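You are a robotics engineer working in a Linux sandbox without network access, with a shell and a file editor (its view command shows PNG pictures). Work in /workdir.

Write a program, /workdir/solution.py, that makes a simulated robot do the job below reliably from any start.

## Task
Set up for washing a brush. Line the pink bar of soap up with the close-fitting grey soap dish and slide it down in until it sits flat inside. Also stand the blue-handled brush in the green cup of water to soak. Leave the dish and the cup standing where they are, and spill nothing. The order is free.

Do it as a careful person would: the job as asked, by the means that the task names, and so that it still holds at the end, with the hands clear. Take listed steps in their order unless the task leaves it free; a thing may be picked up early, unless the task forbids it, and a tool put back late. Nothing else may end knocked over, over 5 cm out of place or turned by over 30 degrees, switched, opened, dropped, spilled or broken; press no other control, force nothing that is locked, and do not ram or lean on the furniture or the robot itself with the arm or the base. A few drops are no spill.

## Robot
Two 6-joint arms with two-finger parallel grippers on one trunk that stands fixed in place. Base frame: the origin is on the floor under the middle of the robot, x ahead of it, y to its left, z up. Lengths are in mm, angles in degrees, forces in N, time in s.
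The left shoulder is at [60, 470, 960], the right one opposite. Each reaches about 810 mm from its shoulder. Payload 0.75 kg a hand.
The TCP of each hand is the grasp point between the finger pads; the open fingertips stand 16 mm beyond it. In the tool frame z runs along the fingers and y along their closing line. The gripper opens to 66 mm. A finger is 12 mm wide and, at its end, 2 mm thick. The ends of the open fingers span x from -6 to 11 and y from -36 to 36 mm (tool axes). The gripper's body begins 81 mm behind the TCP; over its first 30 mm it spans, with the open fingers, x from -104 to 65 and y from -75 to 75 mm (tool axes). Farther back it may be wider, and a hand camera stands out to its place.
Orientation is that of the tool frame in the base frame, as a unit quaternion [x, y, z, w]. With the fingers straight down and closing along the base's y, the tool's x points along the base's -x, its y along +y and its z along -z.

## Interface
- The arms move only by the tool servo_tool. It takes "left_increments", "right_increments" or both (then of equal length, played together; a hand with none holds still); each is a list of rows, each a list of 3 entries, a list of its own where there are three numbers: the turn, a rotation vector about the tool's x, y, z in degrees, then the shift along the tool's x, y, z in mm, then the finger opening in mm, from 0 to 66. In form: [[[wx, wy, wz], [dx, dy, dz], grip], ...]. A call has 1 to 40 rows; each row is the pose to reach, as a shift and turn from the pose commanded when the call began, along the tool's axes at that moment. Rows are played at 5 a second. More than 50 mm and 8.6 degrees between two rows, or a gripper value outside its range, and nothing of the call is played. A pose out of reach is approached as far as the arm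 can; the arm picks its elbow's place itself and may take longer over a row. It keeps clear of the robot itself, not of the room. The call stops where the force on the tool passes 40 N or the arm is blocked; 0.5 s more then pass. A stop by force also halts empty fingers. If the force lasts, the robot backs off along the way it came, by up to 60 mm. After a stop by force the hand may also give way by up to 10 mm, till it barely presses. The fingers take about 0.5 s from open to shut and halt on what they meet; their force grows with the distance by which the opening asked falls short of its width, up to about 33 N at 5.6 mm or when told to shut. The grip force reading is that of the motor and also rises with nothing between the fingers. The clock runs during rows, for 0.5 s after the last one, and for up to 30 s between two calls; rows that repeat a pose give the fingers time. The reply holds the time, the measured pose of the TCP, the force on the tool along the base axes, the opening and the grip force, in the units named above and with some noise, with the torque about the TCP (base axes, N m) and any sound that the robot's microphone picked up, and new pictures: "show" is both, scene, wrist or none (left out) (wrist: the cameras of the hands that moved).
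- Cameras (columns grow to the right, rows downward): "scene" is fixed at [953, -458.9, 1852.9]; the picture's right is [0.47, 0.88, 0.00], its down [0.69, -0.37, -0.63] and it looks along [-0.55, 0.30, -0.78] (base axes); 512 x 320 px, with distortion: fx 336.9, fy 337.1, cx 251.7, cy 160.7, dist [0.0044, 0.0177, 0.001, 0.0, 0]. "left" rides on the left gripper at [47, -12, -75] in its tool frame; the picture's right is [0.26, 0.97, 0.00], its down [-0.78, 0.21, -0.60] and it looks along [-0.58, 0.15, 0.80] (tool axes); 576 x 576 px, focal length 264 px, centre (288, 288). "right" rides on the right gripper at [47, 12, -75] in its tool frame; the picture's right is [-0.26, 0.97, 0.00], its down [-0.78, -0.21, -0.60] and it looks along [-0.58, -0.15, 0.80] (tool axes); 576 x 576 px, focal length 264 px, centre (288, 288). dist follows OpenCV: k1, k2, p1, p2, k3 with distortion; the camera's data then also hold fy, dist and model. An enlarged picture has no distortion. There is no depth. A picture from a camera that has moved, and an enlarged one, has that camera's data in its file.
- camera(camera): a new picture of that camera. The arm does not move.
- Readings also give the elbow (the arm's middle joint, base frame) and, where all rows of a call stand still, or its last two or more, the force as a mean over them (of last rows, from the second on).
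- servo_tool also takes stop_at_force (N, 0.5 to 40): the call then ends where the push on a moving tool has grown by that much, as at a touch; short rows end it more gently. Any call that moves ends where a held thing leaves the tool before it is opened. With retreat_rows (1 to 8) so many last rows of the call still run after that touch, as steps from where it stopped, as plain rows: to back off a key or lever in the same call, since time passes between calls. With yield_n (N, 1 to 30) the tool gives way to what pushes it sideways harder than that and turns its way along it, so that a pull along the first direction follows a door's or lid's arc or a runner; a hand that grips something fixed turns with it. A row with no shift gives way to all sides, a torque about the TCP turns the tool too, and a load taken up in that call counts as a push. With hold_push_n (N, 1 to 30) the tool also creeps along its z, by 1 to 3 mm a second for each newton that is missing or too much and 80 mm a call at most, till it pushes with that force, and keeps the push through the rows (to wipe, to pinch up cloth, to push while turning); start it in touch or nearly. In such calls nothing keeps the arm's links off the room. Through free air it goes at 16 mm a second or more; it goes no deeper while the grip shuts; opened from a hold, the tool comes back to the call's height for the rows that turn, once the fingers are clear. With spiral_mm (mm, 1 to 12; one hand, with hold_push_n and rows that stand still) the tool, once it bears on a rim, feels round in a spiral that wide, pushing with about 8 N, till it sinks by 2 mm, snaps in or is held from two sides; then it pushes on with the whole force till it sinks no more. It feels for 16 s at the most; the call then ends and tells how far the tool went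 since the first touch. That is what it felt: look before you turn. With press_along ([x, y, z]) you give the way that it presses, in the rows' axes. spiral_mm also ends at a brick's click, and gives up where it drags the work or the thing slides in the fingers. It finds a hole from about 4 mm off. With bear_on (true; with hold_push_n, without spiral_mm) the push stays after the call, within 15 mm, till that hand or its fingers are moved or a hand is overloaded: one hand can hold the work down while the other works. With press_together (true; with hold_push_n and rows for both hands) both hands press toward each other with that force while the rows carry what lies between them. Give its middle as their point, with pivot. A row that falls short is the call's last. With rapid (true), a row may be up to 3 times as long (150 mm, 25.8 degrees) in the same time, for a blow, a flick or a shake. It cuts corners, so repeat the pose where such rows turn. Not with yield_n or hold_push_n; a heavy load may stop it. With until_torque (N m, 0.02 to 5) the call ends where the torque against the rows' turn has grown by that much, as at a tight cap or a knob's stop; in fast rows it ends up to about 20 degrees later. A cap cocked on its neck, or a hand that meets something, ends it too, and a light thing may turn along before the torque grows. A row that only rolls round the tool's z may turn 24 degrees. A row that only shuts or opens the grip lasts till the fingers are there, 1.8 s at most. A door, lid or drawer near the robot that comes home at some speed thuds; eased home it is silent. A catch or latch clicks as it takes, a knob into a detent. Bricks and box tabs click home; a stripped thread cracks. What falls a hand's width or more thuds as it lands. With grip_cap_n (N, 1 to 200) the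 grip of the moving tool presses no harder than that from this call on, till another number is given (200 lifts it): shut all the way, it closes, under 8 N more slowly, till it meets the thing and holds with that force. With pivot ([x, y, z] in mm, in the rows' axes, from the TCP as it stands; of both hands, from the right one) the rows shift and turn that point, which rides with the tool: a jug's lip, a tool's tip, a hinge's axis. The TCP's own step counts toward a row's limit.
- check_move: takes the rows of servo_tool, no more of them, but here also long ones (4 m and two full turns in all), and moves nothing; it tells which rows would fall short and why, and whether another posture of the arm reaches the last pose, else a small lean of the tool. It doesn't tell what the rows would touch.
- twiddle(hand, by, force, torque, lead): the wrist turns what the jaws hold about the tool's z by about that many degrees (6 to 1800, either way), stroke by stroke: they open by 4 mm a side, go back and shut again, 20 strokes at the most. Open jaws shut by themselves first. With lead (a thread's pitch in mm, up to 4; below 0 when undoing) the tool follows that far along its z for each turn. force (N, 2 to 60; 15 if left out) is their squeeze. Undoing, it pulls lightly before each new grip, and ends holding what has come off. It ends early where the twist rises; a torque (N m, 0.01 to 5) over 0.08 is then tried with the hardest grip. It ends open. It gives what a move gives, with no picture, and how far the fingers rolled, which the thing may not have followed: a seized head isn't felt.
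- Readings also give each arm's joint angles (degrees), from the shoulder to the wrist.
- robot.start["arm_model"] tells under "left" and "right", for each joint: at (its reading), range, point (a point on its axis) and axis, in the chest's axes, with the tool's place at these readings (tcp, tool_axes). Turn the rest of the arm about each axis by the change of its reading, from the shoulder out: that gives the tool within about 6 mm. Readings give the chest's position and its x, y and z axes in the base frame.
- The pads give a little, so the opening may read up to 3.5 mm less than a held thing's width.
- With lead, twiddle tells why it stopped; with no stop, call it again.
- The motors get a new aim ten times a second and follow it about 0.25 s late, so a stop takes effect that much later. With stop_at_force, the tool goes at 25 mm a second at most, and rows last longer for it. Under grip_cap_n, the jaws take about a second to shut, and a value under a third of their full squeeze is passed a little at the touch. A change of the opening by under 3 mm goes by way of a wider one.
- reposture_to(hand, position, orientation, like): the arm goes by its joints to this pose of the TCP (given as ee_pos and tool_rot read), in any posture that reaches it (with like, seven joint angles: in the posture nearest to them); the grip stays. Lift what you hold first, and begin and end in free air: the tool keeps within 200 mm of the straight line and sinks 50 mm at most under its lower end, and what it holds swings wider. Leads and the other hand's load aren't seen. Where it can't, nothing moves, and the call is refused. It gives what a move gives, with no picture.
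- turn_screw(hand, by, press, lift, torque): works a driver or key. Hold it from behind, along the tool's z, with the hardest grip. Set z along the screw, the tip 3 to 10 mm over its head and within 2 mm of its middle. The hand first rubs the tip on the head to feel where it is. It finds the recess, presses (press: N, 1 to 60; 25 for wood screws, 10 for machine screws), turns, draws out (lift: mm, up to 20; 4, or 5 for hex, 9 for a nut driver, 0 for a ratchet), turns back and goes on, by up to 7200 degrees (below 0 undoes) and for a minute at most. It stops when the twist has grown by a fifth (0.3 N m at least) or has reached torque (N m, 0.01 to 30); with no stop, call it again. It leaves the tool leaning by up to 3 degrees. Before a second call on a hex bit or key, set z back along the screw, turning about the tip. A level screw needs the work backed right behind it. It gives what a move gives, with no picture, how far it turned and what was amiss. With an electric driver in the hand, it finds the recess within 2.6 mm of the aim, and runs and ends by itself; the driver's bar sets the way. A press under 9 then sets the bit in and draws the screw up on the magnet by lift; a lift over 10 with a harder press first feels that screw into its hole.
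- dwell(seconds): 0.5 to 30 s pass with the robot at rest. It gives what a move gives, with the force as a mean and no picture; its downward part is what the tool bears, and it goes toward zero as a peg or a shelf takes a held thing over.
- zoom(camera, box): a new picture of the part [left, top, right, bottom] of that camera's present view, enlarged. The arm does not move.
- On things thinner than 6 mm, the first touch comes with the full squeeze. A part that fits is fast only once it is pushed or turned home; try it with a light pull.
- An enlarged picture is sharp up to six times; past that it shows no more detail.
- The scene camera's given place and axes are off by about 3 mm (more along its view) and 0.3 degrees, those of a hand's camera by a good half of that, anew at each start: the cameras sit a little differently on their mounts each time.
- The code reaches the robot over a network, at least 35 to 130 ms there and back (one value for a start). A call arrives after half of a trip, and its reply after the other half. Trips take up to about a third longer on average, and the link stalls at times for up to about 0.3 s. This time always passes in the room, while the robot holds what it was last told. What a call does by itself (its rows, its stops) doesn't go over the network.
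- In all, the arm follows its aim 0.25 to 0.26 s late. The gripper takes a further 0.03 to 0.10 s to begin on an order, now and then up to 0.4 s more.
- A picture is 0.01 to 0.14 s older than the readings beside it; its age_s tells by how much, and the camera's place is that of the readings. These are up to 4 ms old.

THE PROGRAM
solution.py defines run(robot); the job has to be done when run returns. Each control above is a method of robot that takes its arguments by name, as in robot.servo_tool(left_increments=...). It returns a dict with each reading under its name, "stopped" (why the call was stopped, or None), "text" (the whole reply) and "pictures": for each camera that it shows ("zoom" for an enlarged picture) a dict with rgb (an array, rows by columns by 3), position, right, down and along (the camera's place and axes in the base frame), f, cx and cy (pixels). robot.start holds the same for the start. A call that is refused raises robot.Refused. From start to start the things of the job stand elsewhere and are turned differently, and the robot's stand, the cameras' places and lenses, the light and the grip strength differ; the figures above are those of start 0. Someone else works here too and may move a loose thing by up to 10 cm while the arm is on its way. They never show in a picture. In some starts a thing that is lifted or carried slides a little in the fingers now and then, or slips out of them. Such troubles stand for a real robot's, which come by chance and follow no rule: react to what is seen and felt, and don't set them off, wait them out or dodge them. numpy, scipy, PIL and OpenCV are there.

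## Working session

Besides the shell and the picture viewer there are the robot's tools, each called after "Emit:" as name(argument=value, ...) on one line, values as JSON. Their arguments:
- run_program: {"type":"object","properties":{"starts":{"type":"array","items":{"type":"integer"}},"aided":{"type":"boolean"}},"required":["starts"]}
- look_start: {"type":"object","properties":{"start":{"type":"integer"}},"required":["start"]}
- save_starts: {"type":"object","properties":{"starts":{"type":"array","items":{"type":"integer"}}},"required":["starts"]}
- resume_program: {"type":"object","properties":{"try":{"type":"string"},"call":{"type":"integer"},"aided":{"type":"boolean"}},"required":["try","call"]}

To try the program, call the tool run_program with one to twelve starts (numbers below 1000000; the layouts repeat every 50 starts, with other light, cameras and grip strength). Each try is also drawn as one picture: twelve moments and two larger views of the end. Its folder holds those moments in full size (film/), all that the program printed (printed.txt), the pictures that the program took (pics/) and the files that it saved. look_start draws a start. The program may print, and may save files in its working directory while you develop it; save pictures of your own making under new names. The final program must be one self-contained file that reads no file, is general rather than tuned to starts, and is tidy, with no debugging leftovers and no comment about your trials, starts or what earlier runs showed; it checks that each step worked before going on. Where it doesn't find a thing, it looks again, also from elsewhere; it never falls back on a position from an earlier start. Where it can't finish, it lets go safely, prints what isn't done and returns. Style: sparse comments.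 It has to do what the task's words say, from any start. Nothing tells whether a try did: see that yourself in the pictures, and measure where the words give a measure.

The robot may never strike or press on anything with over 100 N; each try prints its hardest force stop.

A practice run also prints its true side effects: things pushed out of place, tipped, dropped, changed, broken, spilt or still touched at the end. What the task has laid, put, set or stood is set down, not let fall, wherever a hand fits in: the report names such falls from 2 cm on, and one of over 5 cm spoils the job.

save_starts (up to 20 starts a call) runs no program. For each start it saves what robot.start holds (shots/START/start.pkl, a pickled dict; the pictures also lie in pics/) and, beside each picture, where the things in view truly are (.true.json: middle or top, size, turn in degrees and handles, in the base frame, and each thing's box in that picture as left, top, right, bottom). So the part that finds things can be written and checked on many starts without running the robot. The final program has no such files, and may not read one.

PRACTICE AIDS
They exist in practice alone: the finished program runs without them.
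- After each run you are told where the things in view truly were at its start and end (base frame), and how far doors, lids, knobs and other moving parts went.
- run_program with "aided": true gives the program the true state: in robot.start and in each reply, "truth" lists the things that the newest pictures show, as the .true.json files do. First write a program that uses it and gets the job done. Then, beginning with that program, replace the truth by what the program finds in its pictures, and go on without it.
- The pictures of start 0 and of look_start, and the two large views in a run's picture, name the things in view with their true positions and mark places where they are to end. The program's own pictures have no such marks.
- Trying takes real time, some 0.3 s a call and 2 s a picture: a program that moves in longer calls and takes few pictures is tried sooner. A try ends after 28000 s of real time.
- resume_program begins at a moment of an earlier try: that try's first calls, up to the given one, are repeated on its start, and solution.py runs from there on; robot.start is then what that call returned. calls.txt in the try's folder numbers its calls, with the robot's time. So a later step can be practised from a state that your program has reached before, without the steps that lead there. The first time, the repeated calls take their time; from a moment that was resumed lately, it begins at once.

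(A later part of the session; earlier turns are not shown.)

```bash
cd /workdir && cat src/a_geom.py src/e_arm.py
```

```text
"""Lay the bar of soap in its dish and stand the blue brush in the cup of water.

Enlarged scene pictures give a map of the paint marks on the table. Matching a hand's
picture to that map tells where the hand truly is; fitting outlines tells where the things are.
Lengths are in mm, angles in degrees, poses are 4 x 4 matrices in the base frame.
"""
from functools import cached_property
from itertools import product

import cv2
import numpy as np
from scipy.spatial.transform import Rotation

TABLE = 860.0
UP = np.array([0.0, 0.0, 1.0])
norm, inv = np.linalg.norm, np.linalg.inv


class Setback(Exception):
    """A step did not work and has to be tried afresh."""


# ---------------------------------------------------------------- geometry

def turn(axis, degrees):
    a = np.radians(degrees)
    i, j = {"x": (1, 2), "y": (2, 0), "z": (0, 1)}[axis]
    T = np.broadcast_to(np.eye(4), np.shape(a) + (4, 4)).copy()
    T[..., i, i] = T[..., j, j] = np.cos(a)
    T[..., j, i], T[..., i, j] = np.sin(a), -np.sin(a)
    return T


def shift(*xyz):
    p = np.asarray(xyz[0] if len(xyz) == 1 else xyz, float)
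    T = np.broadcast_to(np.eye(4), p.shape[:-1] + (4, 4)).copy()
    T[..., :3, 3] = p
    return T


def carry(T, points):
    return points @ np.swapaxes(T[..., :3, :3], -1, -2) + T[..., None, :3, 3]


def nudge(T, change):
    """Turn T about its own origin by change[:3] and shift it by change[3:], in base axes."""
    change = np.asarray(change, float)
    turned = Rotation.from_rotvec(change[..., :3].reshape(-1, 3), degrees=True).as_matrix()
    out = shift(T[..., :3, 3] + change[..., 3:])
    out[..., :3, :3] = turned.reshape(change.shape[:-1] + (3, 3)) @ T[..., :3, :3]
    return out


def change_between(A, B):
    turned = Rotation.from_matrix(B[:3, :3] @ A[:3, :3].T).as_rotvec(degrees=True)
    return np.r_[turned, B[:3, 3] - A[:3, 3]]


def angle(a, b):
    cos = (a * b).sum(-1) / (norm(a, axis=-1) * norm(b, axis=-1))
    return np.degrees(np.arccos(np.clip(cos, -1, 1)))


def heading(v):
    return np.degrees(np.arctan2(v[..., 1], v[..., 0]))


def rounded_box(a, b, radius, z):
    t = (np.arange(48) + 0.5) * np.pi / 24
    return np.column_stack([(a - radius) * np.sign(np.cos(t)) + radius * np.cos(t),
                            (b - radius) * np.sign(np.sin(t)) + radius * np.sin(t), 0 * t + z])


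def robust_fit(misses, leeway, start=None, scale=1.5):
    """Parameters, zero give or take `leeway`, that make the misses small, and how sure they are."""
    y = np.zeros(len(leeway)) if start is None else start / np.maximum(leeway, 1e-9)
    for _ in range(5):
        x = y * leeway
        r = misses(x)
        J = np.column_stack([(misses(x + step) - r) * 100 * give if give else 0 * r
                             for step, give in zip(np.eye(len(x)) / 100, leeway)])
        weighted = J.T / (1 + (r / scale) ** 2)
        spread = inv(weighted @ J + np.eye(len(x)))
        y = spread @ weighted @ (J @ y - r)
    return y * leeway, np.sqrt(np.diag(spread)) * leeway


# ---------------------------------------------------------------- arms

UPPER_ARM, FOREARM, HAND = np.array([59.55, 0, 300]), np.array([0, 0, 300.0]), 199.7
JOINT_LIMITS = np.array([[-110, -80, 25, -165, 12, -172], [110, 68, 165, 165, 123, 172]])
PARKED = np.array([0, -19.8, 90.7, 0, 109.1, 0])
RAIL = np.array([*product((-20, 22), np.linspace(-75, 75, 9), (-81, -97, -113)),
                 *product((-20, 22), (-35, 35), [-135])])
BRACKET = np.array([[x, y, z] for y in (-23, 0, 23)
                    for x, z in ((-104, -93), (-83, -101), (-62, -110), (-118, -122), (-30, -120), (-85, -138))])
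CAMERA = np.array(list(product((44, 64), (-22, 22), (-73, -92))))
BODY = np.vstack([RAIL, BRACKET, CAMERA])
# The open fingers' edges as the camera sees them, projected on the plane of the tips.
NEAR_FINGER = np.array([[4.4, 46.4], [8.9, 33], [-1.4, 33], [-19.4, 39.1]])
FAR_FINGER = np.array([[4.3, 51.4], [8.9, 33], [-1.4, 33], [-20.7, 46.1]])


def finger(gap, side):
    sections = (16, 5.2, 2), (4, 7.6, 7), (-9, 10.2, 12.5), (-29, 14.2, 22), (-48, 21, 38), (-78, 20, 40)
    return np.array([[3 + s * half, side * (gap / 2 + t * thick), z]
                     for z, half, thick in sections for s in (-1, 1) for t in (0, 1)])


class Arm:
    """`readings` and `aim` are joint angles as read and commanded; with `offsets` they become the true ones, `q`."""

    def __init__(self, robot, name):
        self.robot, self.name = robot, name
        self.side = 1 if name == "left" else -1
        self.signs = np.array([-1, 1, 1, -1, 1, -1]) if name == "left" else np.ones(6)
        self.offsets, self.displacement, self.drift = np.zeros(6), np.zeros(3), np.zeros((2, 6))
        self.grip, self.load, self.grasp = 66.0, None, None
        self.reach = 580.0
        self.read(robot.start)
        self.aim = self.readings - self.lag(self.q).mean(0)
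        self.mount = self.calibrate(View(robot.start["pictures"][name]))

    def read(self, reply):
        self.readings = np.array(reply[self.name + "_joint angles"])[[0, 1, 3, 4, 5, 6]] * self.signs
        self.gap = reply[self.name + "_finger_gap"]

    @property
    def q(self):
        return self.readings + self.offsets

    @property
    def shoulder(self):
        return self.displacement + [60, 470 * self.side, 960]

    @property
    def pose(self):
        return self.frames(self.q)[2]

    def frames(self, q):
        q = np.moveaxis(q, -1, 0)
        elbow = shift(self.shoulder) @ turn("z", q[0]) @ turn("y", q[1]) @ shift(UPPER_ARM)
        wrist = elbow @ turn("y", q[2]) @ shift(FOREARM)
        return elbow, wrist, wrist @ turn("z", q[3]) @ turn("y", q[4]) @ turn("z", q[5]) @ shift(0, 0, HAND)

    def adjust_to(self, true):
        """Explain the tool's true pose by offsets of the joints and of the shoulder's place in the map."""
        def misses(x):
            return 20 * change_between(shift(x[6:]) @ self.frames(self.q + x[:6])[2], true)

        x = robust_fit(misses, np.array([0.6, 0.6, 0.8, 2, 2, 2, 5, 5, 2]), scale=1e3)[0]
        self.offsets, self.displacement = self.offsets + x[:6], self.displacement + x[6:]

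    def slack(self, q):
        """How far each joint is from its limits."""
        return np.minimum(q - self.offsets - JOINT_LIMITS[0], JOINT_LIMITS[1] + self.offsets - q)

    def bend_to(self, points, link):
        """The first three joint angles that bring the end of `link`, fixed to the forearm, to the points."""
        def pitch(v):
            return np.degrees(np.arctan2(v[..., 0], v[..., 2]))

        p = points - self.shoulder
        out = np.sqrt(np.maximum(p[..., 0] ** 2 + p[..., 1] ** 2 - link[..., 1] ** 2, 1))
        a, b = norm(UPPER_ARM), np.hypot(link[..., 0], link[..., 2])
        bend = np.degrees(np.arccos(np.clip((out ** 2 + p[..., 2] ** 2 - a * a - b * b) / (2 * a * b), -1, 1)))
        elbow = np.maximum(bend + pitch(UPPER_ARM) - pitch(link), 31)
        end = UPPER_ARM + (turn("y", elbow)[..., :3, :3] @ link[..., None])[..., 0]
        return np.stack([heading(p) - np.degrees(np.arctan2(link[..., 1], out)),
                         np.degrees(np.arctan2(out, p[..., 2])) - pitch(end), elbow], -1)

    def solve(self, T):
        """Joint angles for tool poses, and how far the tool has to lean about its pads to reach them."""
        pads, length = T @ shift(0, 0, 10), HAND + 10
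        out, z = pads[..., :3, 3] - self.shoulder, pads[..., :3, 2]
        far = norm(out, axis=-1)
        cos = (far * far + length * length - self.reach ** 2) / (2 * far * length)
        lean = np.maximum(angle(out, z) - np.degrees(np.arccos(np.clip(cos, -1, 1))), 0)
        axis = np.cross(z, out)
        axis *= (lean / (norm(axis, axis=-1) + 1e-9))[..., None]
        lift = np.minimum(lean, 16)[..., None] * 0.4 * UP
        wrist = nudge(pads, np.concatenate([axis, lift], -1)) @ shift(0, 0, -length)
        q = self.bend_to(wrist[..., :3, 3], FOREARM)
        M = turn("y", -q[..., 1] - q[..., 2]) @ turn("z", -q[..., 0]) @ wrist
        rest = np.stack([np.arctan2(M[..., 1, 2], M[..., 0, 2]), np.arccos(np.clip(M[..., 2, 2], -1, 1)),
                         np.arctan2(M[..., 2, 1], -M[..., 2, 0])], -1)
        return np.concatenate([q, np.degrees(rest)], -1), np.where(cos < 1, lean, 90)

    def joints_for(self, T):
        q, lean = self.solve(T)
        if lean > 35 or self.slack(q).min() < 0:
            raise Setback("a pose is out of reach")
        return q

    def miss(self, T):
        """How far the fingers are from where they would be at the pose T."""
        return (self.frames(self.joints_for(T))[2] - self.pose)[:3] @ [3, 0, 10, 1]

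    def path(self, goal, rise=0.0, drop=0.0):
        """Joint angles along a way that rises, runs straight while the wrist turns, and drops to the goal."""
        a, b = self.frames(np.array([self.q, goal]))[2][:, :3, 3]
        t = np.linspace(0, 1, 61)[:, None]
        points = np.vstack([a + rise * UP * t[:-1:3], (a + rise * UP) * (1 - t) + (b + drop * UP) * t,
                            b + drop * UP * (1 - t[3::3])])
        wrist = self.q[3:] + np.r_[np.zeros(20), t[:, 0], np.ones(20)][:, None] * (goal - self.q)[3:]
        link = FOREARM + (turn("z", wrist[:, 0]) @ turn("y", wrist[:, 1]))[:, :3, 2] * HAND
        return np.hstack([self.bend_to(points, link), wrist])

    def lag(self, q):
        """Where friction and weight leave the joints, against their aim, after turning down and up."""
        _, wrist, tool = (norm(T[:2, 3] - self.shoulder[:2]) for T in self.frames(q))
        return self.drift + [[0.15, 0.4 + 0.003 * wrist + 0.0017 * tool, 0.95, 0.27, 0.27, 0.27],
                             [-0.15, 0.2, -0.15, -0.27, -0.27, -0.27]]

    def send(self, aims):
        base = inv(self.frames(self.aim)[2])
        steps = [change_between(np.eye(4), base @ T) for T in self.frames(aims)[2]]
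        rows = [[step[:3].tolist(), step[3:].tolist(), float(self.grip)] for step in steps]
        self.command(self.robot.servo_tool, aims[-1], **{self.name + "_increments": rows}, show="none")

    def command(self, control, aim, **arguments):
        try:
            reply = control(**arguments)
        except self.robot.Refused as refusal:
            raise Setback(f"a move was refused ({refusal})")
        self.read(reply)
        self.aim = aim
        if reply["stopped"]:
            self.drift[:] = 0
            self.aim = self.readings - self.lag(self.q).mean(0)
            if self.q[2] < 56:  # the straighter the elbow, the more the joints' friction reads as a force
                self.reach = max(self.reach - 7, 560)
        if self.load and self.gap < self.load.widths[0]:
            self.load = None
            raise Setback("it slipped out")
        if reply["stopped"]:
            raise Setback(f"the arm stopped ({reply['stopped']})")

    def follow(self, path, step=25.0):
        """Run along joint angles, leading each joint by its lag."""
        aims, at, way = [self.aim], self.q, np.zeros(6, int)
        for q in path:
            moving = np.abs(q - at) > 0.06
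            way = np.where(moving, q > at, way)
            at = np.where(moving, q, at)
            aims.append(np.where(moving, q - self.offsets - self.lag(q)[way, range(6)], aims[-1]))
        aims, moved = np.array(aims), at != self.q
        poses = self.frames(aims)[2]
        strides = np.array([change_between(A, B) for A, B in zip(poses, poses[1:])])
        run = np.r_[0, np.cumsum(np.maximum(norm(strides[:, :3], axis=1) / 6.5, norm(strides[:, 3:], axis=1) / step))]
        marks = np.linspace(0, run[-1], int(run[-1]) + 2)
        last = marks[-1] - marks[-2]
        marks = np.r_[marks[1:-1], run[-1] - last * np.array([0.4, 0.1, 0, 0])]
        rows = np.column_stack([np.interp(marks, run, column) for column in aims.T])
        for part in np.array_split(rows, len(rows) // 25 + 1):
            self.send(part)
        surprise = self.readings - self.aim - self.lag(self.q)[way, range(6)]
        self.drift[way, range(6)] += 0.7 * np.clip(surprise, -0.8, 0.8) * moved

    def settle(self, goal, within, tries):
        for _ in range(tries):
            miss = change_between(self.pose, self.frames(goal)[2])
            if max(norm(miss[:3]), norm(miss[3:])) < within:
                break
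            self.follow(self.path(goal))

    def move(self, T, step=12.0, tries=2):
        """Go straight to the pose T nearby."""
        goal = self.joints_for(T)
        if np.abs(goal - self.q).max() > 60:
            raise Setback("the wrist would have to flip")
        self.follow(self.path(goal), step)
        self.settle(goal, 1.6, tries)

    def set_grip(self, grip):
        self.grip = grip
        self.send(np.tile(self.aim, (5, 1)))

    def reposture(self, aim):
        """Go by the joints, after which the aim is known exactly."""
        T = self.frames(aim)[2]
        self.drift[:] = 0
        self.command(self.robot.reposture_to, aim, hand=self.name, position=(T[:3, 3] - self.displacement).tolist(),
                     orientation=Rotation.from_matrix(T[:3, :3]).as_quat().tolist(),
                     like=np.insert(aim * self.signs, 2, 0).tolist())

    def links(self, q):
        """Points on the axis of the wrist and the forearm."""
        elbow, wrist, tool = self.frames(q)
        forearm = np.linspace(wrist[..., :3, 3], elbow[..., :3, 3], 6, axis=-2)
        return np.concatenate([carry(tool, np.array([[0, 0, -160.0]])), forearm], -2)

    def hide_in(self, view, beyond):
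        """Mark the parts of this arm that lie in front of the point `beyond`."""
        cube = np.array(list(product((-32, 32), repeat=3)))
        links = self.links(self.q)[:, None] + cube
        parts = [carry(self.pose, part) for part in (finger(self.gap, -1), finger(self.gap, 1), RAIL, BRACKET, CAMERA)]
        for part in parts + [np.vstack(links[:2]), np.vstack(links[1:])]:
            if view.depth(part.mean(0)) < view.depth(beyond):
                view.hide(part)

    def picture(self):
        view = View(self.robot.camera(camera=self.name)["pictures"][self.name])
        view.pose = self.pose @ self.mount
        for side in (-1, 1):
            for part in (finger(self.gap, side)[:16], finger(self.gap, side)[12:]):
                view.hide(carry(self.pose, part))
        return view

    def calibrate(self, view):
        """The camera's pose on the hand, from the open fingertips in its picture."""
        view.pose = inv(self.pose) @ view.pose
        view.pose[:3, 3] = 47.1, -12.5 * self.side, -75.9
        points, normals = [], []
        for corners, side in ((NEAR_FINGER, -self.side), (FAR_FINGER, self.side)):
            corners = np.column_stack([corners * [1, side], np.full(4, 15.5)])
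            uv = view.project(corners)
            for k in range(3):
                normal = (uv[k + 1] - uv[k])[::-1] * [1, -1]
                points += list(np.linspace(corners[k], corners[k + 1], 12)[2:-2])
                normals += [normal / norm(normal) * np.sign(normal @ (uv[k] - uv.mean(0)))] * 8
        points, normals = np.array(points), np.array(normals)

        def misses(x):
            return ((view.project(points - x) - edges) * normals).sum(1)

        x = np.zeros(3)
        for reach in (14, 4):
            edges = find_edges(-view.tone[1], view.project(points - x), normals, reach)[0]
            x = robust_fit(misses, np.ones(3), x, scale=reach / 4)[0]
        agreeing = (np.abs(misses(x)) < 1.5).mean()
        return shift(x) @ view.pose if agreeing > 0.7 and norm(x) < 9 else view.pose
```

```bash
cd /workdir && cat src/c_things.py
```

```text
# ---------------------------------------------------------------- things

# How far a thing may differ from a guess: turns about, then shifts along, its own axes.
LYING = np.array([0, 0, 60, 60, 60, 0.0])
LOOSE = np.array([12, 12, 60, 60, 60, 10.0])
GRIPPED = np.array([0, 25, 6, 25, 5, 10.0])
REACHES = np.array([28, 16, 10, 6, 3, 2, 1.5])


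def outline(view, points, count=100):
    """Evenly spaced points of a convex body's outline, as weights on `points`, with normals."""
    uv = view.project(points)
    a = cv2.convexHull(uv.astype(np.float32), returnPoints=False)[:, 0]
    b = np.roll(a, -1)
    lengths = norm(uv[b] - uv[a], axis=1) + 1e-9
    run = np.r_[0, np.cumsum(lengths)]
    at = (np.arange(count) + 0.5) * run[-1] / count
    k = np.searchsorted(run, at) - 1
    a, b = a[k], b[k]
    depth = view.mm_per_pixel(points)
    t = (at - run[k]) / lengths[k]
    t = t * depth[a] / (t * depth[a] + (1 - t) * depth[b])
    weights = np.zeros((count, len(points)))
    weights[np.arange(count), a] = 1 - t
    weights[np.arange(count), b] += t
    normals = (uv[b] - uv[a])[:, ::-1] * [1, -1] / lengths[k, None]
    return weights, normals * np.sign(((uv[a] - uv[a].mean(0)) * normals).sum())


def find_edges(image, uv, normals, reach):
    """Where `image` falls most steeply along each normal, and by how much."""
    steps = np.arange(-np.ceil(reach) - 2, np.ceil(reach) + 2.1, 0.5)
    profile = sample(image, uv[:, None] + steps[:, None] * normals[:, None])
    fall, steps = profile[:, :-4] - profile[:, 4:], steps[2:-2]
    k = 1 + (fall * np.exp(-0.4 * (steps / reach) ** 2))[:, 1:-1].argmax(1)
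    i = np.arange(len(uv))
    offset = steps[k] + 0.5 * peak_offset(fall[i, k - 1], fall[i, k], fall[i, k + 1])
    return uv + offset[:, None] * normals, fall[i, k]


def best_of(found):
    return max(found, key=lambda item: item[0], default=(0, None))


class Thing:
    """A thing known by its colour and convex outline; `pose` is where it was last seen."""
    yaws = range(0, 180, 10)
    uncoloured, firm, freedom = 0, 0.65, 1

    def __init__(self, holder=None):
        self.pose = None
        self.holder = holder
        self.tries = self.blocked = 0

    def middle(self, T):
        return T[:3] @ np.r_[np.mean(self.bounds[:2], 0), 1]

    def reliable(self, points):
        return np.ones(len(points), bool)

    def distance(self, points):
        low, high, corner = self.bounds
        beyond = np.abs(carry(inv(self.pose), points) - np.add(low, high) / 2) - np.subtract(high, low) / 2
        side = norm(np.maximum(beyond[..., :2] + corner, 0), axis=-1) - corner
        top = beyond[..., 2]
        return np.hypot(np.maximum(side, 0), np.maximum(top, 0)) + np.minimum(np.maximum(side, top), 0)

    def fit(self, views, guess, leeway=LYING, reach=10):
        """Move `guess` onto edges within `reach`.

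        Returns the pose, the share of its visible outline that lies on edges, and the share visible.
        """
        images = [self.contrast(*view.tone) for view in views]
        fits = [self.refine(views, images, guess, leeway * self.freedom, REACHES[REACHES <= most])
                for most in (reach, 3)]
        return max(fits, key=lambda fit: fit[1] * fit[2])

    def refine(self, views, images, guess, leeway, reaches):
        """The parameters are a change of pose and, for each view, how far its edges bleed outward."""
        def posed(x):
            return guess @ nudge(np.eye(4), x[:6])

        def misses(x):
            T = posed(x)
            return np.concatenate([(((view.project(carry(T, local)) - edge) * normal).sum(1) + bleed) / slack
                                   for (view, local, edge, normal, slack), bleed in zip(found, x[6:])])

        x = np.zeros(6 + len(views))
        for reach in reaches:
            found, visible = [], 0
            for view, image in zip(views, images):
                weights, normals = outline(view, carry(posed(x), self.points))
                local = weights @ self.points
                points = carry(posed(x), local)
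                uv, scale = view.project(points), view.mm_per_pixel(points)
                edges, strength = find_edges(image, uv, normals, np.clip(reach / np.median(scale), 2.5, 40))
                seen = view.shows(uv) & self.reliable(local)
                good = seen & view.shows(edges) & (strength > 0.03)
                visible += seen.sum()
                found.append((view, local[good], edges[good], normals[good],
                              np.maximum(0.6, 0.4 / scale[good]) * max(1, reach / 2.5)))
            if sum(len(item[1]) for item in found) < 12:
                return guess, 0.0, visible / 100
            x = robust_fit(misses, np.r_[leeway / 6, [0.2] * len(views)], x)[0]
        return posed(x), (np.abs(misses(x)) < 2.5).sum() / visible, visible / 100

    def with_roll(self, view, T):
        return T

    def merit(self, view, T):
        """The share of the thing's core that shows its colour."""
        uv = view.project(carry(T, self.core))
        seen = view.shows(uv)
        return (self.colour(*view.tone_at(uv)) & seen).sum(-1) / np.maximum(seen.sum(-1), 8) + self.uncoloured

    def patches(self, view):
        """Patches of the thing's colour and of about its size, as points at its height."""
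        on_table = morph(view.table, cv2.MORPH_DILATE, self.overhang) > view.hidden
        mask = morph(morph(self.colour(*view.tone) & on_table, cv2.MORPH_CLOSE, 5), cv2.MORPH_OPEN, self.grain)
        found = []
        for contour in cv2.findContours(mask, cv2.RETR_EXTERNAL, cv2.CHAIN_APPROX_NONE)[0]:
            points = view.on_plane(contour[:, 0], TABLE + self.height)
            area = cv2.contourArea(cv2.convexHull(points[:, :2].astype(np.float32)))
            x, y, _ = points.mean(0)
            if 0.15 < area / self.area < 5 and 150 < x < 800 and abs(y) < 700:
                found.append((abs(np.log(area / self.area)), points))
        return [points for _, points in sorted(found, key=lambda item: item[0])]

    def guesses(self, view, patch):
        """The poses round a patch at which the outline meets the most contrast."""
        image, middle = self.contrast(*view.tone), (patch.max(0) + patch.min(0)) / 2
        shifts = np.array(list(product(range(-60, 61, 4), range(-60, 61, 4), [self.rest - self.height])))
        found = []
        for yaw in self.yaws:
            T = shift(middle) @ turn("z", yaw)
            weights, normals = outline(view, carry(T, self.points), 40)
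            uv = view.project(carry(T, weights @ self.points) + shifts[:, None])
            step = normals * 3 / view.mm_per_pixel(middle)
            fall = np.clip(sample(image, uv - step) - sample(image, uv + step), -0.01, 0.08)
            score = (fall * view.shows(uv - step) * view.shows(uv + step)).sum(1)
            found.append((score.max(), shift(shifts[score.argmax()]) @ T))
        return [T for _, T in sorted(found, key=lambda item: -item[0])[:3]]

    def judge(self, view, guess):
        """The pose near the guess at which the thing rests on the table, after its merit."""
        T, support, visible = self.fit([view], guess)
        return min(support + 0.8 - self.firm, self.merit(view, T)) * min(1, visible / 0.35), T

    def detect(self, view):
        return [best_of([self.judge(view, guess) for guess in self.guesses(view, patch)])
                for patch in self.patches(view)[:3]]


class Dish(Thing):
    """Origin on the table, x along its length. Its foot merges with its shadow, so only the rim counts."""
    name, height, rest, area, grain, overhang = "dish", 20, 0, 11000, 7, 1
    points = np.vstack([rounded_box(61, 43.8, 22, 23.6), rounded_box(49, 31.5, 14, 0)])
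    core = rounded_box(57, 40, 19, 23)
    bounds = (-62, -45, 0), (62, 45, 24), 22
    firm = 0.45

    def reliable(self, points):
        return points[:, 2] > 22

    @staticmethod
    def contrast(r, g, b):
        return (blur(r + g + b, 6) - r - g - b) / 5

    @staticmethod
    def colour(r, g, b):
        return (g > 0.13) & (g < 0.68) & (np.abs(r - g) < 0.16 * g) & (np.abs(b - g) < 0.25 * g)


class Cup(Thing):
    """Origin on the table."""
    name, height, rest, area, grain, overhang = "cup", 50, 0, 8000, 3, 41
    points = np.vstack([rounded_box(36.7, 36.7, 36.7, 99.5), rounded_box(28, 28, 28, 0)])
    core = np.vstack([rounded_box(33, 33, 33, 95), rounded_box(25, 25, 25, 8)])
    upper_part = np.vstack([points[:48], rounded_box(31, 31, 31, 32)])
    bounds = (-37, -37, 0), (37, 37, 100), 37
    yaws, uncoloured, freedom = [0], 0.4, (1, 1, 0, 1, 1, 1)

    @staticmethod
    def contrast(r, g, b):
        return np.clip((g - (r + b) / 2) / (g + 0.1), 0, 0.3) - 0.3 * r

    @staticmethod
    def colour(r, g, b):
        return (g > 1.25 * r) & (g > 1.2 * b) & (g > 0.06)


SPOTS, FLIPS, TILTS = np.array(list(product(range(3), (0, 180), range(-45, 56, 5)))).T


def pinches(spots, dip):
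    """Tool poses that close across a thing's y at the spots on its x, with the fingertips `dip` below it."""
    tips = shift(np.outer(5.2 * np.abs(np.sin(np.radians(TILTS))) - dip, UP))
    return (shift(np.outer(np.take(spots, SPOTS), [1, 0, 0])) @ turn("z", FLIPS) @ tips @ turn("y", 180 - TILTS)
            @ shift(-3, 0, -16))


class Soap(Thing):
    """Origin at its middle, x along its length."""
    name, height, rest, area, grain, overhang = "soap", 15, 15, 5000, 3, 15
    points = np.vstack([rounded_box(21.7 + 22.4 * r, 22.4 * r, 21.2 * r, z * side) * [1, 1.232, 1]
                        for r, z in ((1, 3), (0.96, 7.2), (0.89, 10.2), (0.78, 12.5), (0.64, 14.3), (0.45, 15.4))
                        for side in (-1, 1)])
    core = 0.8 * points[::7]
    hull = np.vstack([rounded_box(43, 27, 22, z)[::3] for z in (-15, 15)])
    bounds = (-43, -28, -15), (43, 28, 15), 20
    grasps, grasp_strain = pinches((0, -17, 17), 9), ((TILTS + 5) / 24) ** 2 + 6 * (SPOTS > 0)
    widths, opening, partings, play = (45, 55.5), 66, (5.5, 3.5), 12
    stages, pushes = (33, 20, 9), np.arange(0, 360, 15)
    seatings = np.array(list(product((0, 180), (0, -9, 9))))
    home_strain = np.abs(seatings[:, 1:]) * 0.8

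    @staticmethod
    def contrast(r, g, b):
        return np.clip(2 * (r - g) / (r + g + 1), 0, 0.25)

    @staticmethod
    def colour(r, g, b):
        return (r > 1.13 * g) & (r < 2.3 * g) & (b > 0.95 * g) & (b < 1.05 * r) & (r > 0.3)

    @property
    def passable(self):
        return [self.holder]

    def homes(self):
        yaws, rolls = self.seatings.T
        return self.holder.pose @ shift(np.outer(24 + 0.4 * np.abs(rolls), UP)) @ turn("z", yaws) @ turn("x", rolls)

    def with_roll(self, view, T):
        """The outline hardly tells how the bar is rolled, but the place of the lettering on its top does."""
        seen = self.fit([view], T, LYING, 3)[0]
        x, y = np.meshgrid(np.arange(-22, 22.1, 0.25), np.arange(-13, 13.1, 0.25))
        uv = view.project(carry(seen, np.dstack([x, y, 14.2 - y * y / 90])))
        top = np.log(sample(view.rgb.sum(2), uv) + 20)
        strokes = np.abs(np.subtract(*(cv2.GaussianBlur(top, (0, 0), sigma, sigmaY=1.5) for sigma in (1.2, 4))))
        valid = morph(view.shows(uv), cv2.MORPH_ERODE, 17)
        rows = np.log((strokes * valid).sum(1) / (valid.sum(1) + 1e-6) + 1e-3)
        clarity = np.convolve(rows, np.repeat([-1 / 20, 0, 1 / 17, 0, -1 / 20], [10, 2, 17, 2, 10]), "valid")
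        offset = y[20 + clarity.argmax(), 0]
        if clarity.max() < 0.8 or valid[clarity.argmax():][:41].mean() < 0.6:
            return T
        return T @ turn("x", -np.degrees(offset / 15))

    def pose_in_holder(self, views):
        """Its pose in the dish, or roughly that on the rim if it is near the dish but doesn't look flat."""
        scene = views[0]
        T, support, visible = self.fit(views, self.homes()[0], LOOSE * [0, 1, 0.3, 0.3, 0.3, 1])
        if support > 0.5 and visible > 0.3 and self.merit(scene, T) > 0.5:
            return self.with_roll(views[-1], T)
        for patch in self.patches(scene)[:1]:
            middle = scene.on_plane(scene.project(patch.mean(0)), TABLE + 28)
            if self.holder.distance(middle[None])[0] < 40:
                merit, T = self.detect(scene)[0]
                if merit < 0.8 and self.merit(scene, T) > 0.6:
                    return shift(middle - T[:3, 3]) @ T
        return None

    def is_beside(self, gap):
        """Whether it lies outside the dish and no farther from it than the gap."""
        middle = np.array([[*self.pose[:2, 3], TABLE + 12]])
        return self.holder.distance(middle)[0] > 3 and self.holder.distance(carry(self.pose, self.points)).min() < gap

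    def is_inside(self):
        T = inv(self.holder.pose) @ self.pose
        return norm(T[:2, 3]) < 13 and T[2, 3] < 29 and np.abs(T[1:3, 0]).max() < 0.17

    def is_home(self):
        return self.is_inside() and angle(self.pose[:3, 2], UP) < 7

    def touches(self):
        """Tool poses at which shut fingertips bear on the bar's higher side once it lies flat."""
        flat = shift(*self.pose[:2, 3], TABLE + 24) @ turn("z", heading(self.pose[:3, 0]))
        return flat @ shift(0, 19 * np.sign(self.pose[2, 1]), 19) @ self.grasps[SPOTS == 0]


class Brush(Thing):
    """Origin on its axis where it is gripped, x toward the bristles. The outline is that of the handle."""
    name, height, rest, area, grain, overhang = "brush", 7, 6.5, 1900, 1, 15
    END, NECK, TIP = -73, 84, 139
    points = np.array([[x, r * np.cos(t), 0.84 * r * np.sin(t)]
                       for x, r in ((END, 1.5), (END + 2, 2.8), (-30, 5), (0, 6.5), (30, 7.3), (NECK, 5.8))
                       for t in np.arange(16) * np.pi / 8])
    # Points that look plain, pale blue (the bristles) and deep blue.
    probes = (np.array([*product(range(-72, -39, 8), (-11, 11), [0]), *product((-88, -80, 147, 155), (-6, 0, 6), [0])]),
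              np.array(list(product(range(120, 137, 4), range(-8, 9, 4), [0]))),
              np.array(list(product(range(-68, 81, 4), [0], [0]))))
    hull = np.array([[x, side * (13 if x > 90 else 5), 0.0] for x in np.linspace(END, TIP, 15) for side in (-1, 1)])
    bounds = (END, -10, -7), (TIP, 10, 7), 5
    grasps = pinches((0, -42, 65), 5.6)
    grasp_strain = np.where(FLIPS, 2 + ((TILTS + 10) / 24) ** 2, ((TILTS - 12) / 24) ** 2) + 12 * (SPOTS > 0)
    widths, opening, partings, play = (6, 15), 34, (32,), 8
    stages, pushes = (135, 105, 55, 20), np.array([-90, 90])
    home_strain, freedom, passable = 0, (0, 1, 1, 1, 1, 1), ()

    @staticmethod
    def contrast(r, g, b):
        return np.clip((b - r) / (b + r + 0.1), 0, 0.4) * 0.5 - 0.25 * r

    @staticmethod
    def colour(r, g, b):
        return (b > 1.45 * r) & (b > 1.3 * g) & (r < 0.55) & (b > 0.12)

    def votes(self, view, T):
        """For the probes of each kind, 1 if one looks right, -1 if it looks wrong, and 0 if it doesn't tell."""
        votes = []
        for probes, scores in zip(self.probes, ((1, -1, -1), (-1, 1, -1), (-1, 0, 1))):
            uv = view.project(carry(T, probes))
            r, g, b = view.tone_at(uv)
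            votes.append(np.choose(np.where(self.colour(r, g, b), 2, b - r > 0.08), scores) * view.shows(uv))
        return votes

    def guesses(self, view, patch):
        x, y, _ = patch.mean(0)
        along = heading(np.linalg.svd(patch - patch.mean(0), full_matrices=False)[2][0])
        yaws, slides = np.array(list(product(np.add.outer([0, 180], range(-6, 7, 2)).ravel(), range(-90, 80, 3)))).T
        poses = shift(x, y, TABLE + self.rest) @ turn("z", along + yaws) @ shift(np.outer(slides, [1, 0, 0]))
        return [poses[np.hstack(self.votes(view, poses)).sum(1).argmax()]]

    def merit(self, view, T):
        votes = np.hstack(self.votes(view, T))
        return votes.sum() / max(np.abs(votes).sum(), 30)

    def homes(self, pitch=72, tip=11):
        """Bristles on the cup's floor, the handle leaning across to the rim."""
        return (self.holder.pose @ turn("z", np.arange(0, 360, 10)) @ shift(tip, 0, 7) @ turn("y", pitch)
                @ shift(-self.TIP, 0, 0))

    def pose_in_holder(self, views):
        """It stands in the cup if its blue shows in the cup's mouth."""
        mouth = carry(self.holder.pose, rounded_box(33, 33, 33, 99))
        blue = [(self.colour(*view.tone) & (view.fill(mouth) > view.hidden)).sum() * view.mm_per_pixel(mouth[0]) ** 2
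                for view in views]
        poses = self.homes(64, 23)
        return poses[sum(self.votes(view, poses)[2].sum(1) for view in views).argmax()] if max(blue) > 100 else None

    def is_home(self):
        return self.pose[2, 0] < -0.7
```

```bash
cd /workdir && cat src/b_view.py src/d_map.py; cat dev/wrap.py; ls shots | wc -l; ls runs | grep -E "start(11|61|111|161|211|261|311|361|411|461|511)$"
```

```text
# ---------------------------------------------------------------- pictures

def blur(image, sigma):
    return cv2.GaussianBlur(image, (0, 0), sigma)


def sample(image, uv):
    uv = np.clip(uv, -10, 1e4).astype(np.float32)
    if uv.ndim == 2:
        return sample(image, uv[None])[0]
    return cv2.remap(image, uv[..., 0], uv[..., 1], cv2.INTER_LINEAR, borderValue=0)


def morph(mask, operation, size):
    disc = cv2.getStructuringElement(cv2.MORPH_ELLIPSE, (size, size))
    return cv2.morphologyEx(mask.astype(np.uint8), operation, disc)


def peak_offset(before, at, after):
    return np.clip(0.5 * (before - after) / np.minimum(before - 2 * at + after, -1e-9), -1, 1)


class View:
    """A picture with its camera's pose; `hidden` marks the pixels that the hand covers."""

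    def __init__(self, picture):
        self.rgb = picture["rgb"].astype(np.float32)
        self.pose = shift(picture["position"])
        axes = np.column_stack([picture["right"], picture["down"], picture["along"]])
        self.pose[:3, :3] = Rotation.from_matrix(axes).as_matrix()
        self.focal = np.array([picture["f"], picture.get("fy", picture["f"])])
        self.centre = np.array([picture["cx"], picture["cy"]]) - 0.5
        self.dist = picture.get("dist")
        self.size = np.array(self.rgb.shape[1::-1])
        self.hidden = np.zeros(self.rgb.shape[:2], np.uint8)

    def project(self, points):
        d = (points - self.pose[:3, 3]) @ self.pose[:3, :3]
        x, y = np.moveaxis(d[..., :2] / np.maximum(d[..., 2:], 1.0), -1, 0)
        if self.dist is not None:
            k1, k2, p1, p2, k3 = self.dist
            r = np.minimum(x * x + y * y, 2)
            gain = 1 + r * (k1 + r * (k2 + r * k3))
            x, y = (x * gain + 2 * p1 * x * y + p2 * (r + 2 * x * x),
                    y * gain + 2 * p2 * x * y + p1 * (r + 2 * y * y))
        return np.stack([x, y], -1) * self.focal + self.centre

    def on_plane(self, uv, z):
        n = (np.asarray(uv, float) - self.centre) / self.focal
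        if self.dist is not None:
            n = cv2.undistortPoints(n.reshape(-1, 1, 2), np.eye(3), np.array(self.dist, float)).reshape(n.shape)
        d = np.concatenate([n, np.ones_like(n[..., :1])], -1) @ self.pose[:3, :3].T
        return self.pose[:3, 3] + d * (z - self.pose[2, 3]) / np.minimum(d[..., 2:], -1e-3)

    def depth(self, points):
        return (points - self.pose[:3, 3]) @ self.pose[:3, 2]

    def mm_per_pixel(self, points):
        return np.maximum(self.depth(points), 1.0) / self.focal[0]

    def shows(self, uv):
        inside = ((uv > 2) & (uv < self.size - 3)).all(-1)
        return inside & (sample(self.hidden, uv) == 0)

    def fill(self, points):
        mask = np.zeros_like(self.hidden)
        hull = cv2.convexHull(np.clip(self.project(points), -3000, 3000).round().astype(np.int32))
        return cv2.fillConvexPoly(mask, hull, 1)

    def hide(self, points):
        self.hidden |= morph(self.fill(points), cv2.MORPH_DILATE, 7)

    @cached_property
    def tone(self):
        """Red, green and blue as shares of the white table's."""
        pixels = self.rgb.reshape(-1, 3)[::7]
        level = pixels.min(1)
        white = np.median(pixels[level >= 0.8 * np.percentile(level, 97)], 0)
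        return cv2.split((blur(self.rgb, 0.8) + 2) / (white + 2))

    def tone_at(self, uv):
        return [sample(channel, uv) for channel in self.tone]

    @cached_property
    def table(self):
        """The pixels within the table's outline."""
        bright = morph(np.minimum.reduce(self.tone) > 0.7, cv2.MORPH_OPEN, 5)
        count, labels, stats, _ = cv2.connectedComponentsWithStats(bright)
        mask = np.zeros_like(bright)
        if count > 1:
            areas = np.r_[0, stats[1:, cv2.CC_STAT_AREA]]
            points = cv2.findNonZero((areas > 0.1 * areas.max())[labels].astype(np.uint8))
            cv2.fillConvexPoly(mask, cv2.convexHull(points), 1)
        return mask


# ---------------------------------------------------------------- the table as a map

def specks(view, grid):
    """The fine marks on the bare table as seen from straight above, and where they are valid."""
    solid = morph(np.minimum.reduce(view.tone) < 0.55, cv2.MORPH_OPEN, 5)
    solid |= morph(Soap.colour(*view.tone), cv2.MORPH_OPEN, 21)
    solid = morph(solid, cv2.MORPH_CLOSE, 15) | view.hidden | (1 - view.table)
    uv = view.project(grid)
    du, dv = np.gradient(uv, axis=0), np.gradient(uv, axis=1)
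    area = np.abs(du[..., 0] * dv[..., 1] - du[..., 1] * dv[..., 0])
    sharp = area > 0.4 * np.maximum(norm(du, axis=-1), norm(dv, axis=-1))
    valid = (sharp & (sample(1 - morph(solid, cv2.MORPH_DILATE, 9), uv) > 0)).astype(np.float32)
    image = sample(np.log(blur(view.rgb, 0.6) + 8), uv) * valid[..., None]
    fine, wide = (blur(image, sigma) / (blur(valid, sigma)[..., None] + 1e-4) for sigma in (1, 5))
    marks = (fine - wide) * valid[..., None]
    return np.tanh((2 * marks - marks.mean(2, keepdims=True)) / 0.06), valid


class TableMap:
    """The table's marks at 1 mm a pixel."""
    CORNER, SIZE, WINDOW = np.array([130, -720]), np.array([800, 1440]), 560
    LEEWAY = np.array([4, 4, 4, 10, 10, 8.0])

    def __init__(self):
        cells = np.moveaxis(np.indices(self.SIZE), 0, -1) + self.CORNER
        self.grid = np.dstack([cells, np.full(self.SIZE, TABLE)])
        self.total = np.zeros(self.grid.shape, np.float32)
        self.weight = np.zeros(self.SIZE, np.float32)

    def window(self, middle):
        i, j = np.clip(middle[:2] - self.CORNER - self.WINDOW / 2, 0, self.SIZE - self.WINDOW).astype(int)
        return np.s_[i:i + self.WINDOW, j:j + self.WINDOW]

    def add(self, view):
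        window = self.window(view.on_plane(view.size / 2, TABLE))
        marks, valid = specks(view, self.grid[window])
        weight = valid * blur(valid, 3) ** 4
        self.total[window] += marks * weight[..., None]
        self.weight[window] += weight

    def room(self, points):
        """How far the points lie inside the bare part of the table."""
        depth = cv2.distanceTransform(morph(self.weight > 0, cv2.MORPH_CLOSE, 11), cv2.DIST_L2, 3)
        return sample(depth, (points[..., :2] - self.CORNER)[..., ::-1])

    def matches(self, view, window, search, half, least):
        """Pixels of the view, the map's points that look like them, and the likeness."""
        grid = self.grid[window]
        marks, valid = specks(view, grid)
        valid = morph(valid, cv2.MORPH_ERODE, 7)
        corners = cv2.cornerMinEigenVal(marks.mean(2) + (marks[..., 0] - marks[..., 2]) / 2, 9, 3) * valid
        peaks = np.argwhere((corners == cv2.dilate(corners, np.ones((17, 17)))) & (corners > 2e-3))
        pad, side = search + half, 2 * half + 1
        border = (pad, pad), (pad, pad), (0, 0)
        marks = np.pad(marks * valid[..., None], border)
        known = np.pad(self.total[window] / (self.weight[window][..., None] + 1e-6), border)
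        energy = cv2.boxFilter((known * known).sum(2), -1, (side, side), normalize=False)[half:, half:]
        found = []
        for i, j in peaks[np.argsort(-corners[tuple(peaks.T)])][:120]:
            patch = marks[i + search:i + search + side, j + search:j + search + side]
            score = cv2.matchTemplate(known[i:i + 2 * pad + 1, j:j + 2 * pad + 1], patch, cv2.TM_CCORR)
            score /= np.sqrt((energy[i:i + 2 * search + 1, j:j + 2 * search + 1] + 2) * (patch * patch).sum())
            u, v = np.unravel_index(score.argmax(), score.shape)
            if score[u, v] > least and min(u, v) > 0 and max(u, v) < 2 * search:
                moved = [u + peak_offset(*score[u - 1:u + 2, v]), v + peak_offset(*score[u, v - 1:v + 2])]
                found.append([*view.project(grid[i, j]), *(grid[i, j, :2] + moved - search), score[u, v]])
        found = np.reshape(found, (-1, 5))
        return found[:, :2], found[:, 2:4], found[:, 4]

    def locate(self, view, tool, mount):
        """The tool's true pose from the picture of its camera, or None if the picture doesn't tell."""
        ahead = view.on_plane(view.size * [0.5, 0.3], TABLE) - view.pose[:3, 3]
        window = self.window(view.pose[:3, 3] + ahead * min(1, 250 / norm(ahead[:2])))

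        def misses(x):
            view.pose = nudge(tool, x) @ mount
            return (view.on_plane(pixels, TABLE)[:, :2] - points).ravel() * 2

        pixels, points, likeness = self.matches(view, window, 50, 20, 0.3)
        if len(pixels) < 4:
            return None
        r = misses(np.zeros(6)).reshape(-1, 2) / 3
        J = np.stack([misses(step).reshape(-1, 2) / 3 - r for step in np.eye(6)], -1) * self.LEEWAY
        trios = np.random.default_rng(0).integers(len(r), size=(1500, 3))
        A, b = J[trios].reshape(-1, 6, 6), r[trios].reshape(-1, 6, 1)
        At = np.swapaxes(A, 1, 2)
        y = -np.linalg.solve(At @ A + np.eye(6), At @ b)[..., 0]
        left = norm(r + np.einsum("nij,kj->kni", J, y), axis=-1)
        best = (np.exp(-(left / 2.3) ** 2) @ likeness - 0.05 * (y * y).sum(1)).argmax()
        pixels, points = pixels[left[best] < 3.3], points[left[best] < 3.3]
        x = robust_fit(misses, self.LEEWAY, y[best] * self.LEEWAY, scale=4)[0]
        for search, half in ((6, 12), (3, 9)):
            view.pose = nudge(tool, x) @ mount
            pixels, points, _ = self.matches(view, window, search, half, 0.55)
            if len(pixels) < 6:
                return None
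            x, doubt = robust_fit(misses, self.LEEWAY, x)
        agreeing = (norm(misses(x).reshape(-1, 2), axis=1) < 2).sum()
        return nudge(tool, x) if agreeing >= 8 and doubt[3:].max() < 2 else None




# ================= DEV ONLY
import pickle, time, traceback
np.set_printoptions(precision=1, suppress=True, linewidth=200, floatmode='fixed')
class Spy:
    def __init__(s, robot):
        s._r = robot; s.start = robot.start; s.Refused = robot.Refused; s.log = [('start', {}, s.pack(robot.start))]
    def pack(s, r):
        r = dict(r)
        r['pictures'] = {k: dict(p, rgb=cv2.imencode('.png', p['rgb'])[1]) for k, p in r.get('pictures', {}).items()}
        return r
    def __getattr__(s, name):
        def f(**k):
            try: r = getattr(s._r, name)(**k)
            except s.Refused as e:
                s.log.append((name, k, str(e))); raise
            if not type(s._r).__name__ == 'Fake': s.log.append((name, k, s.pack(r)))
            N[0] += 1
            if r.get('stopped'): print('   STOPPED', N[0], r['stopped'])
            LAST.update({a: b for a, b in r.items() if a != 'pictures'})
            return r
        return f
N = [0]; LAST = {}; QUIET = [0]; HOOK = []
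def pose_s(T):
    return f"{T[:3,3]} yaw {heading(T[:3,0]):.1f} pitch {np.degrees(np.arcsin(np.clip(-T[2,0],-1,1))):.1f} roll {np.degrees(np.arcsin(np.clip(T[2,1],-1,1))):.1f}"
def patch(cls, name, after):
    orig = getattr(cls, name)
    def f(s, *a, **k):
        t0 = time.time(); r = orig(s, *a, **k); after(s, r, time.time() - t0, *a, **k); return r
    setattr(cls, name, f)
_det = Thing.detect
def det(s, view):
    QUIET[0] += 1
    try: r = _det(s, view)
    finally: QUIET[0] -= 1
    if r: print(f'   #{N[0]} detect {s.name}', [(round(float(m), 2), T[:2, 3].round().tolist(), round(heading(T[:3, 0]))) for m, T in r])
    for h in HOOK: h('detect', s, [view], [T for m, T in r])
    return r
Thing.detect = det
def a_fit(s, r, dt, views, guess, *a, **k):
    if QUIET[0] or (len(a) > 1 and a[1] == 3) or (r[1] == 0 and len(a) and a[0][2] == 18): return
    print(f'   #{N[0]} fit {s.name} v{len(views)} sup {r[1]:.2f} vis {r[2]:.2f} {pose_s(r[0])} d {change_between(np.eye(4), inv(guess) @ r[0])}')
    for h in HOOK: h('fit', s, views, [r[0]])
patch(Thing, 'fit', a_fit)
patch(Job, 'hand_view', lambda s, r, dt, arm: print(f'   #{N[0]} hand {arm.name} located {r[1]} off {arm.offsets} {arm.displacement} at {arm.pose[:3,3]} {dt:.1f}s'))
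def a_follow(s, r, dt, path, *a, **k):
    print(f'   #{N[0]} t{LAST["clock"]} follow {s.name} miss {change_between(s.frames(path[-1])[2], s.pose)} lag {np.array2string(s.readings - s.aim, precision=2)} q {s.q} F {norm(LAST[s.name + "_wrist_force"]):.0f} gap {s.gap}')
patch(Arm, 'follow', a_follow)
patch(Arm, 'set_grip', lambda s, r, dt, g: print(f'   #{N[0]} grip {s.name} {g} gap {s.gap} force {LAST[s.name + "_finger_force"]}'))
patch(Job, 'choose_grasp', lambda s, r, dt, th: print(f'#{N[0]} GRASP {th.name} {r[0].name} tilt {np.degrees(np.arcsin(-r[1][2,0])):.0f} x {(r[1] @ [3,0,16,1])[0]:.0f} at {pose_s(th.pose)} {dt:.1f}s'))
patch(Job, 'choose_rest', lambda s, r, dt, *a, **k: print(f'#{N[0]} REST {pose_s(r[0])} cost {r[1]:.1f} {dt:.1f}s'))
patch(Job, 'pick', lambda s, r, dt, th: print(f'#{N[0]} PICKED {th.name} gap {r.gap}'))
patch(Job, 'look_at_load', lambda s, r, dt, arm: print(f'   #{N[0]} inhand {pose_s(turn("y",180) @ inv(arm.grasp))}'))
patch(Job, 'release', lambda s, r, dt, *a: print(f'#{N[0]} RELEASED'))
patch(Job, 'find_in_holder', lambda s, r, dt, th, *v: r and print(f'#{N[0]} HOME? {th.name} {th.is_home()}', pose_s(inv(th.holder.pose) @ th.pose)))
patch(Soap, 'with_roll', lambda s, r, dt, v, T: print(f'   #{N[0]} stamp', 'none' if r is T else f'{np.degrees(np.arcsin(r[2,1])):.1f}', truth_s()))
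def truth_s():
    t = [x for x in LAST.get('truth', []) if x['name'] == 'brush soap']
    return f"(true tilt {t[0]['tilt']} {t[0]['centre']})" if t else ''
patch(Job, 'tip_flat', lambda s, r, dt, *a: print(f'#{N[0]} TIPPED', truth_s()))
patch(Job, 'rake', lambda s, r, dt, *a: print(f'#{N[0]} RAKED', truth_s()))
_run = run
def run(robot):
    import io, contextlib
    spy = Spy(robot); t0 = time.process_time(); out = io.StringIO(); real = type(robot).__name__ != 'Fake'
    try:
        with contextlib.redirect_stdout(out):
            try: _run(spy)
            except Exception: print(traceback.format_exc())
    finally:
        text = out.getvalue()
        if real:
            pickle.dump(spy.log, open('log.pkl', 'wb')); open('dev.txt', 'w').write(text)
            print('\n'.join(l[:110] for l in text.splitlines() if l[:1] not in ' #W')[-500:])
            print('cpu', round(time.process_time() - t0), 'calls', N[0])
        else: print(text)
50
012_start11
017_start11
018_start11
022_start11
028_start11
038_start511
```

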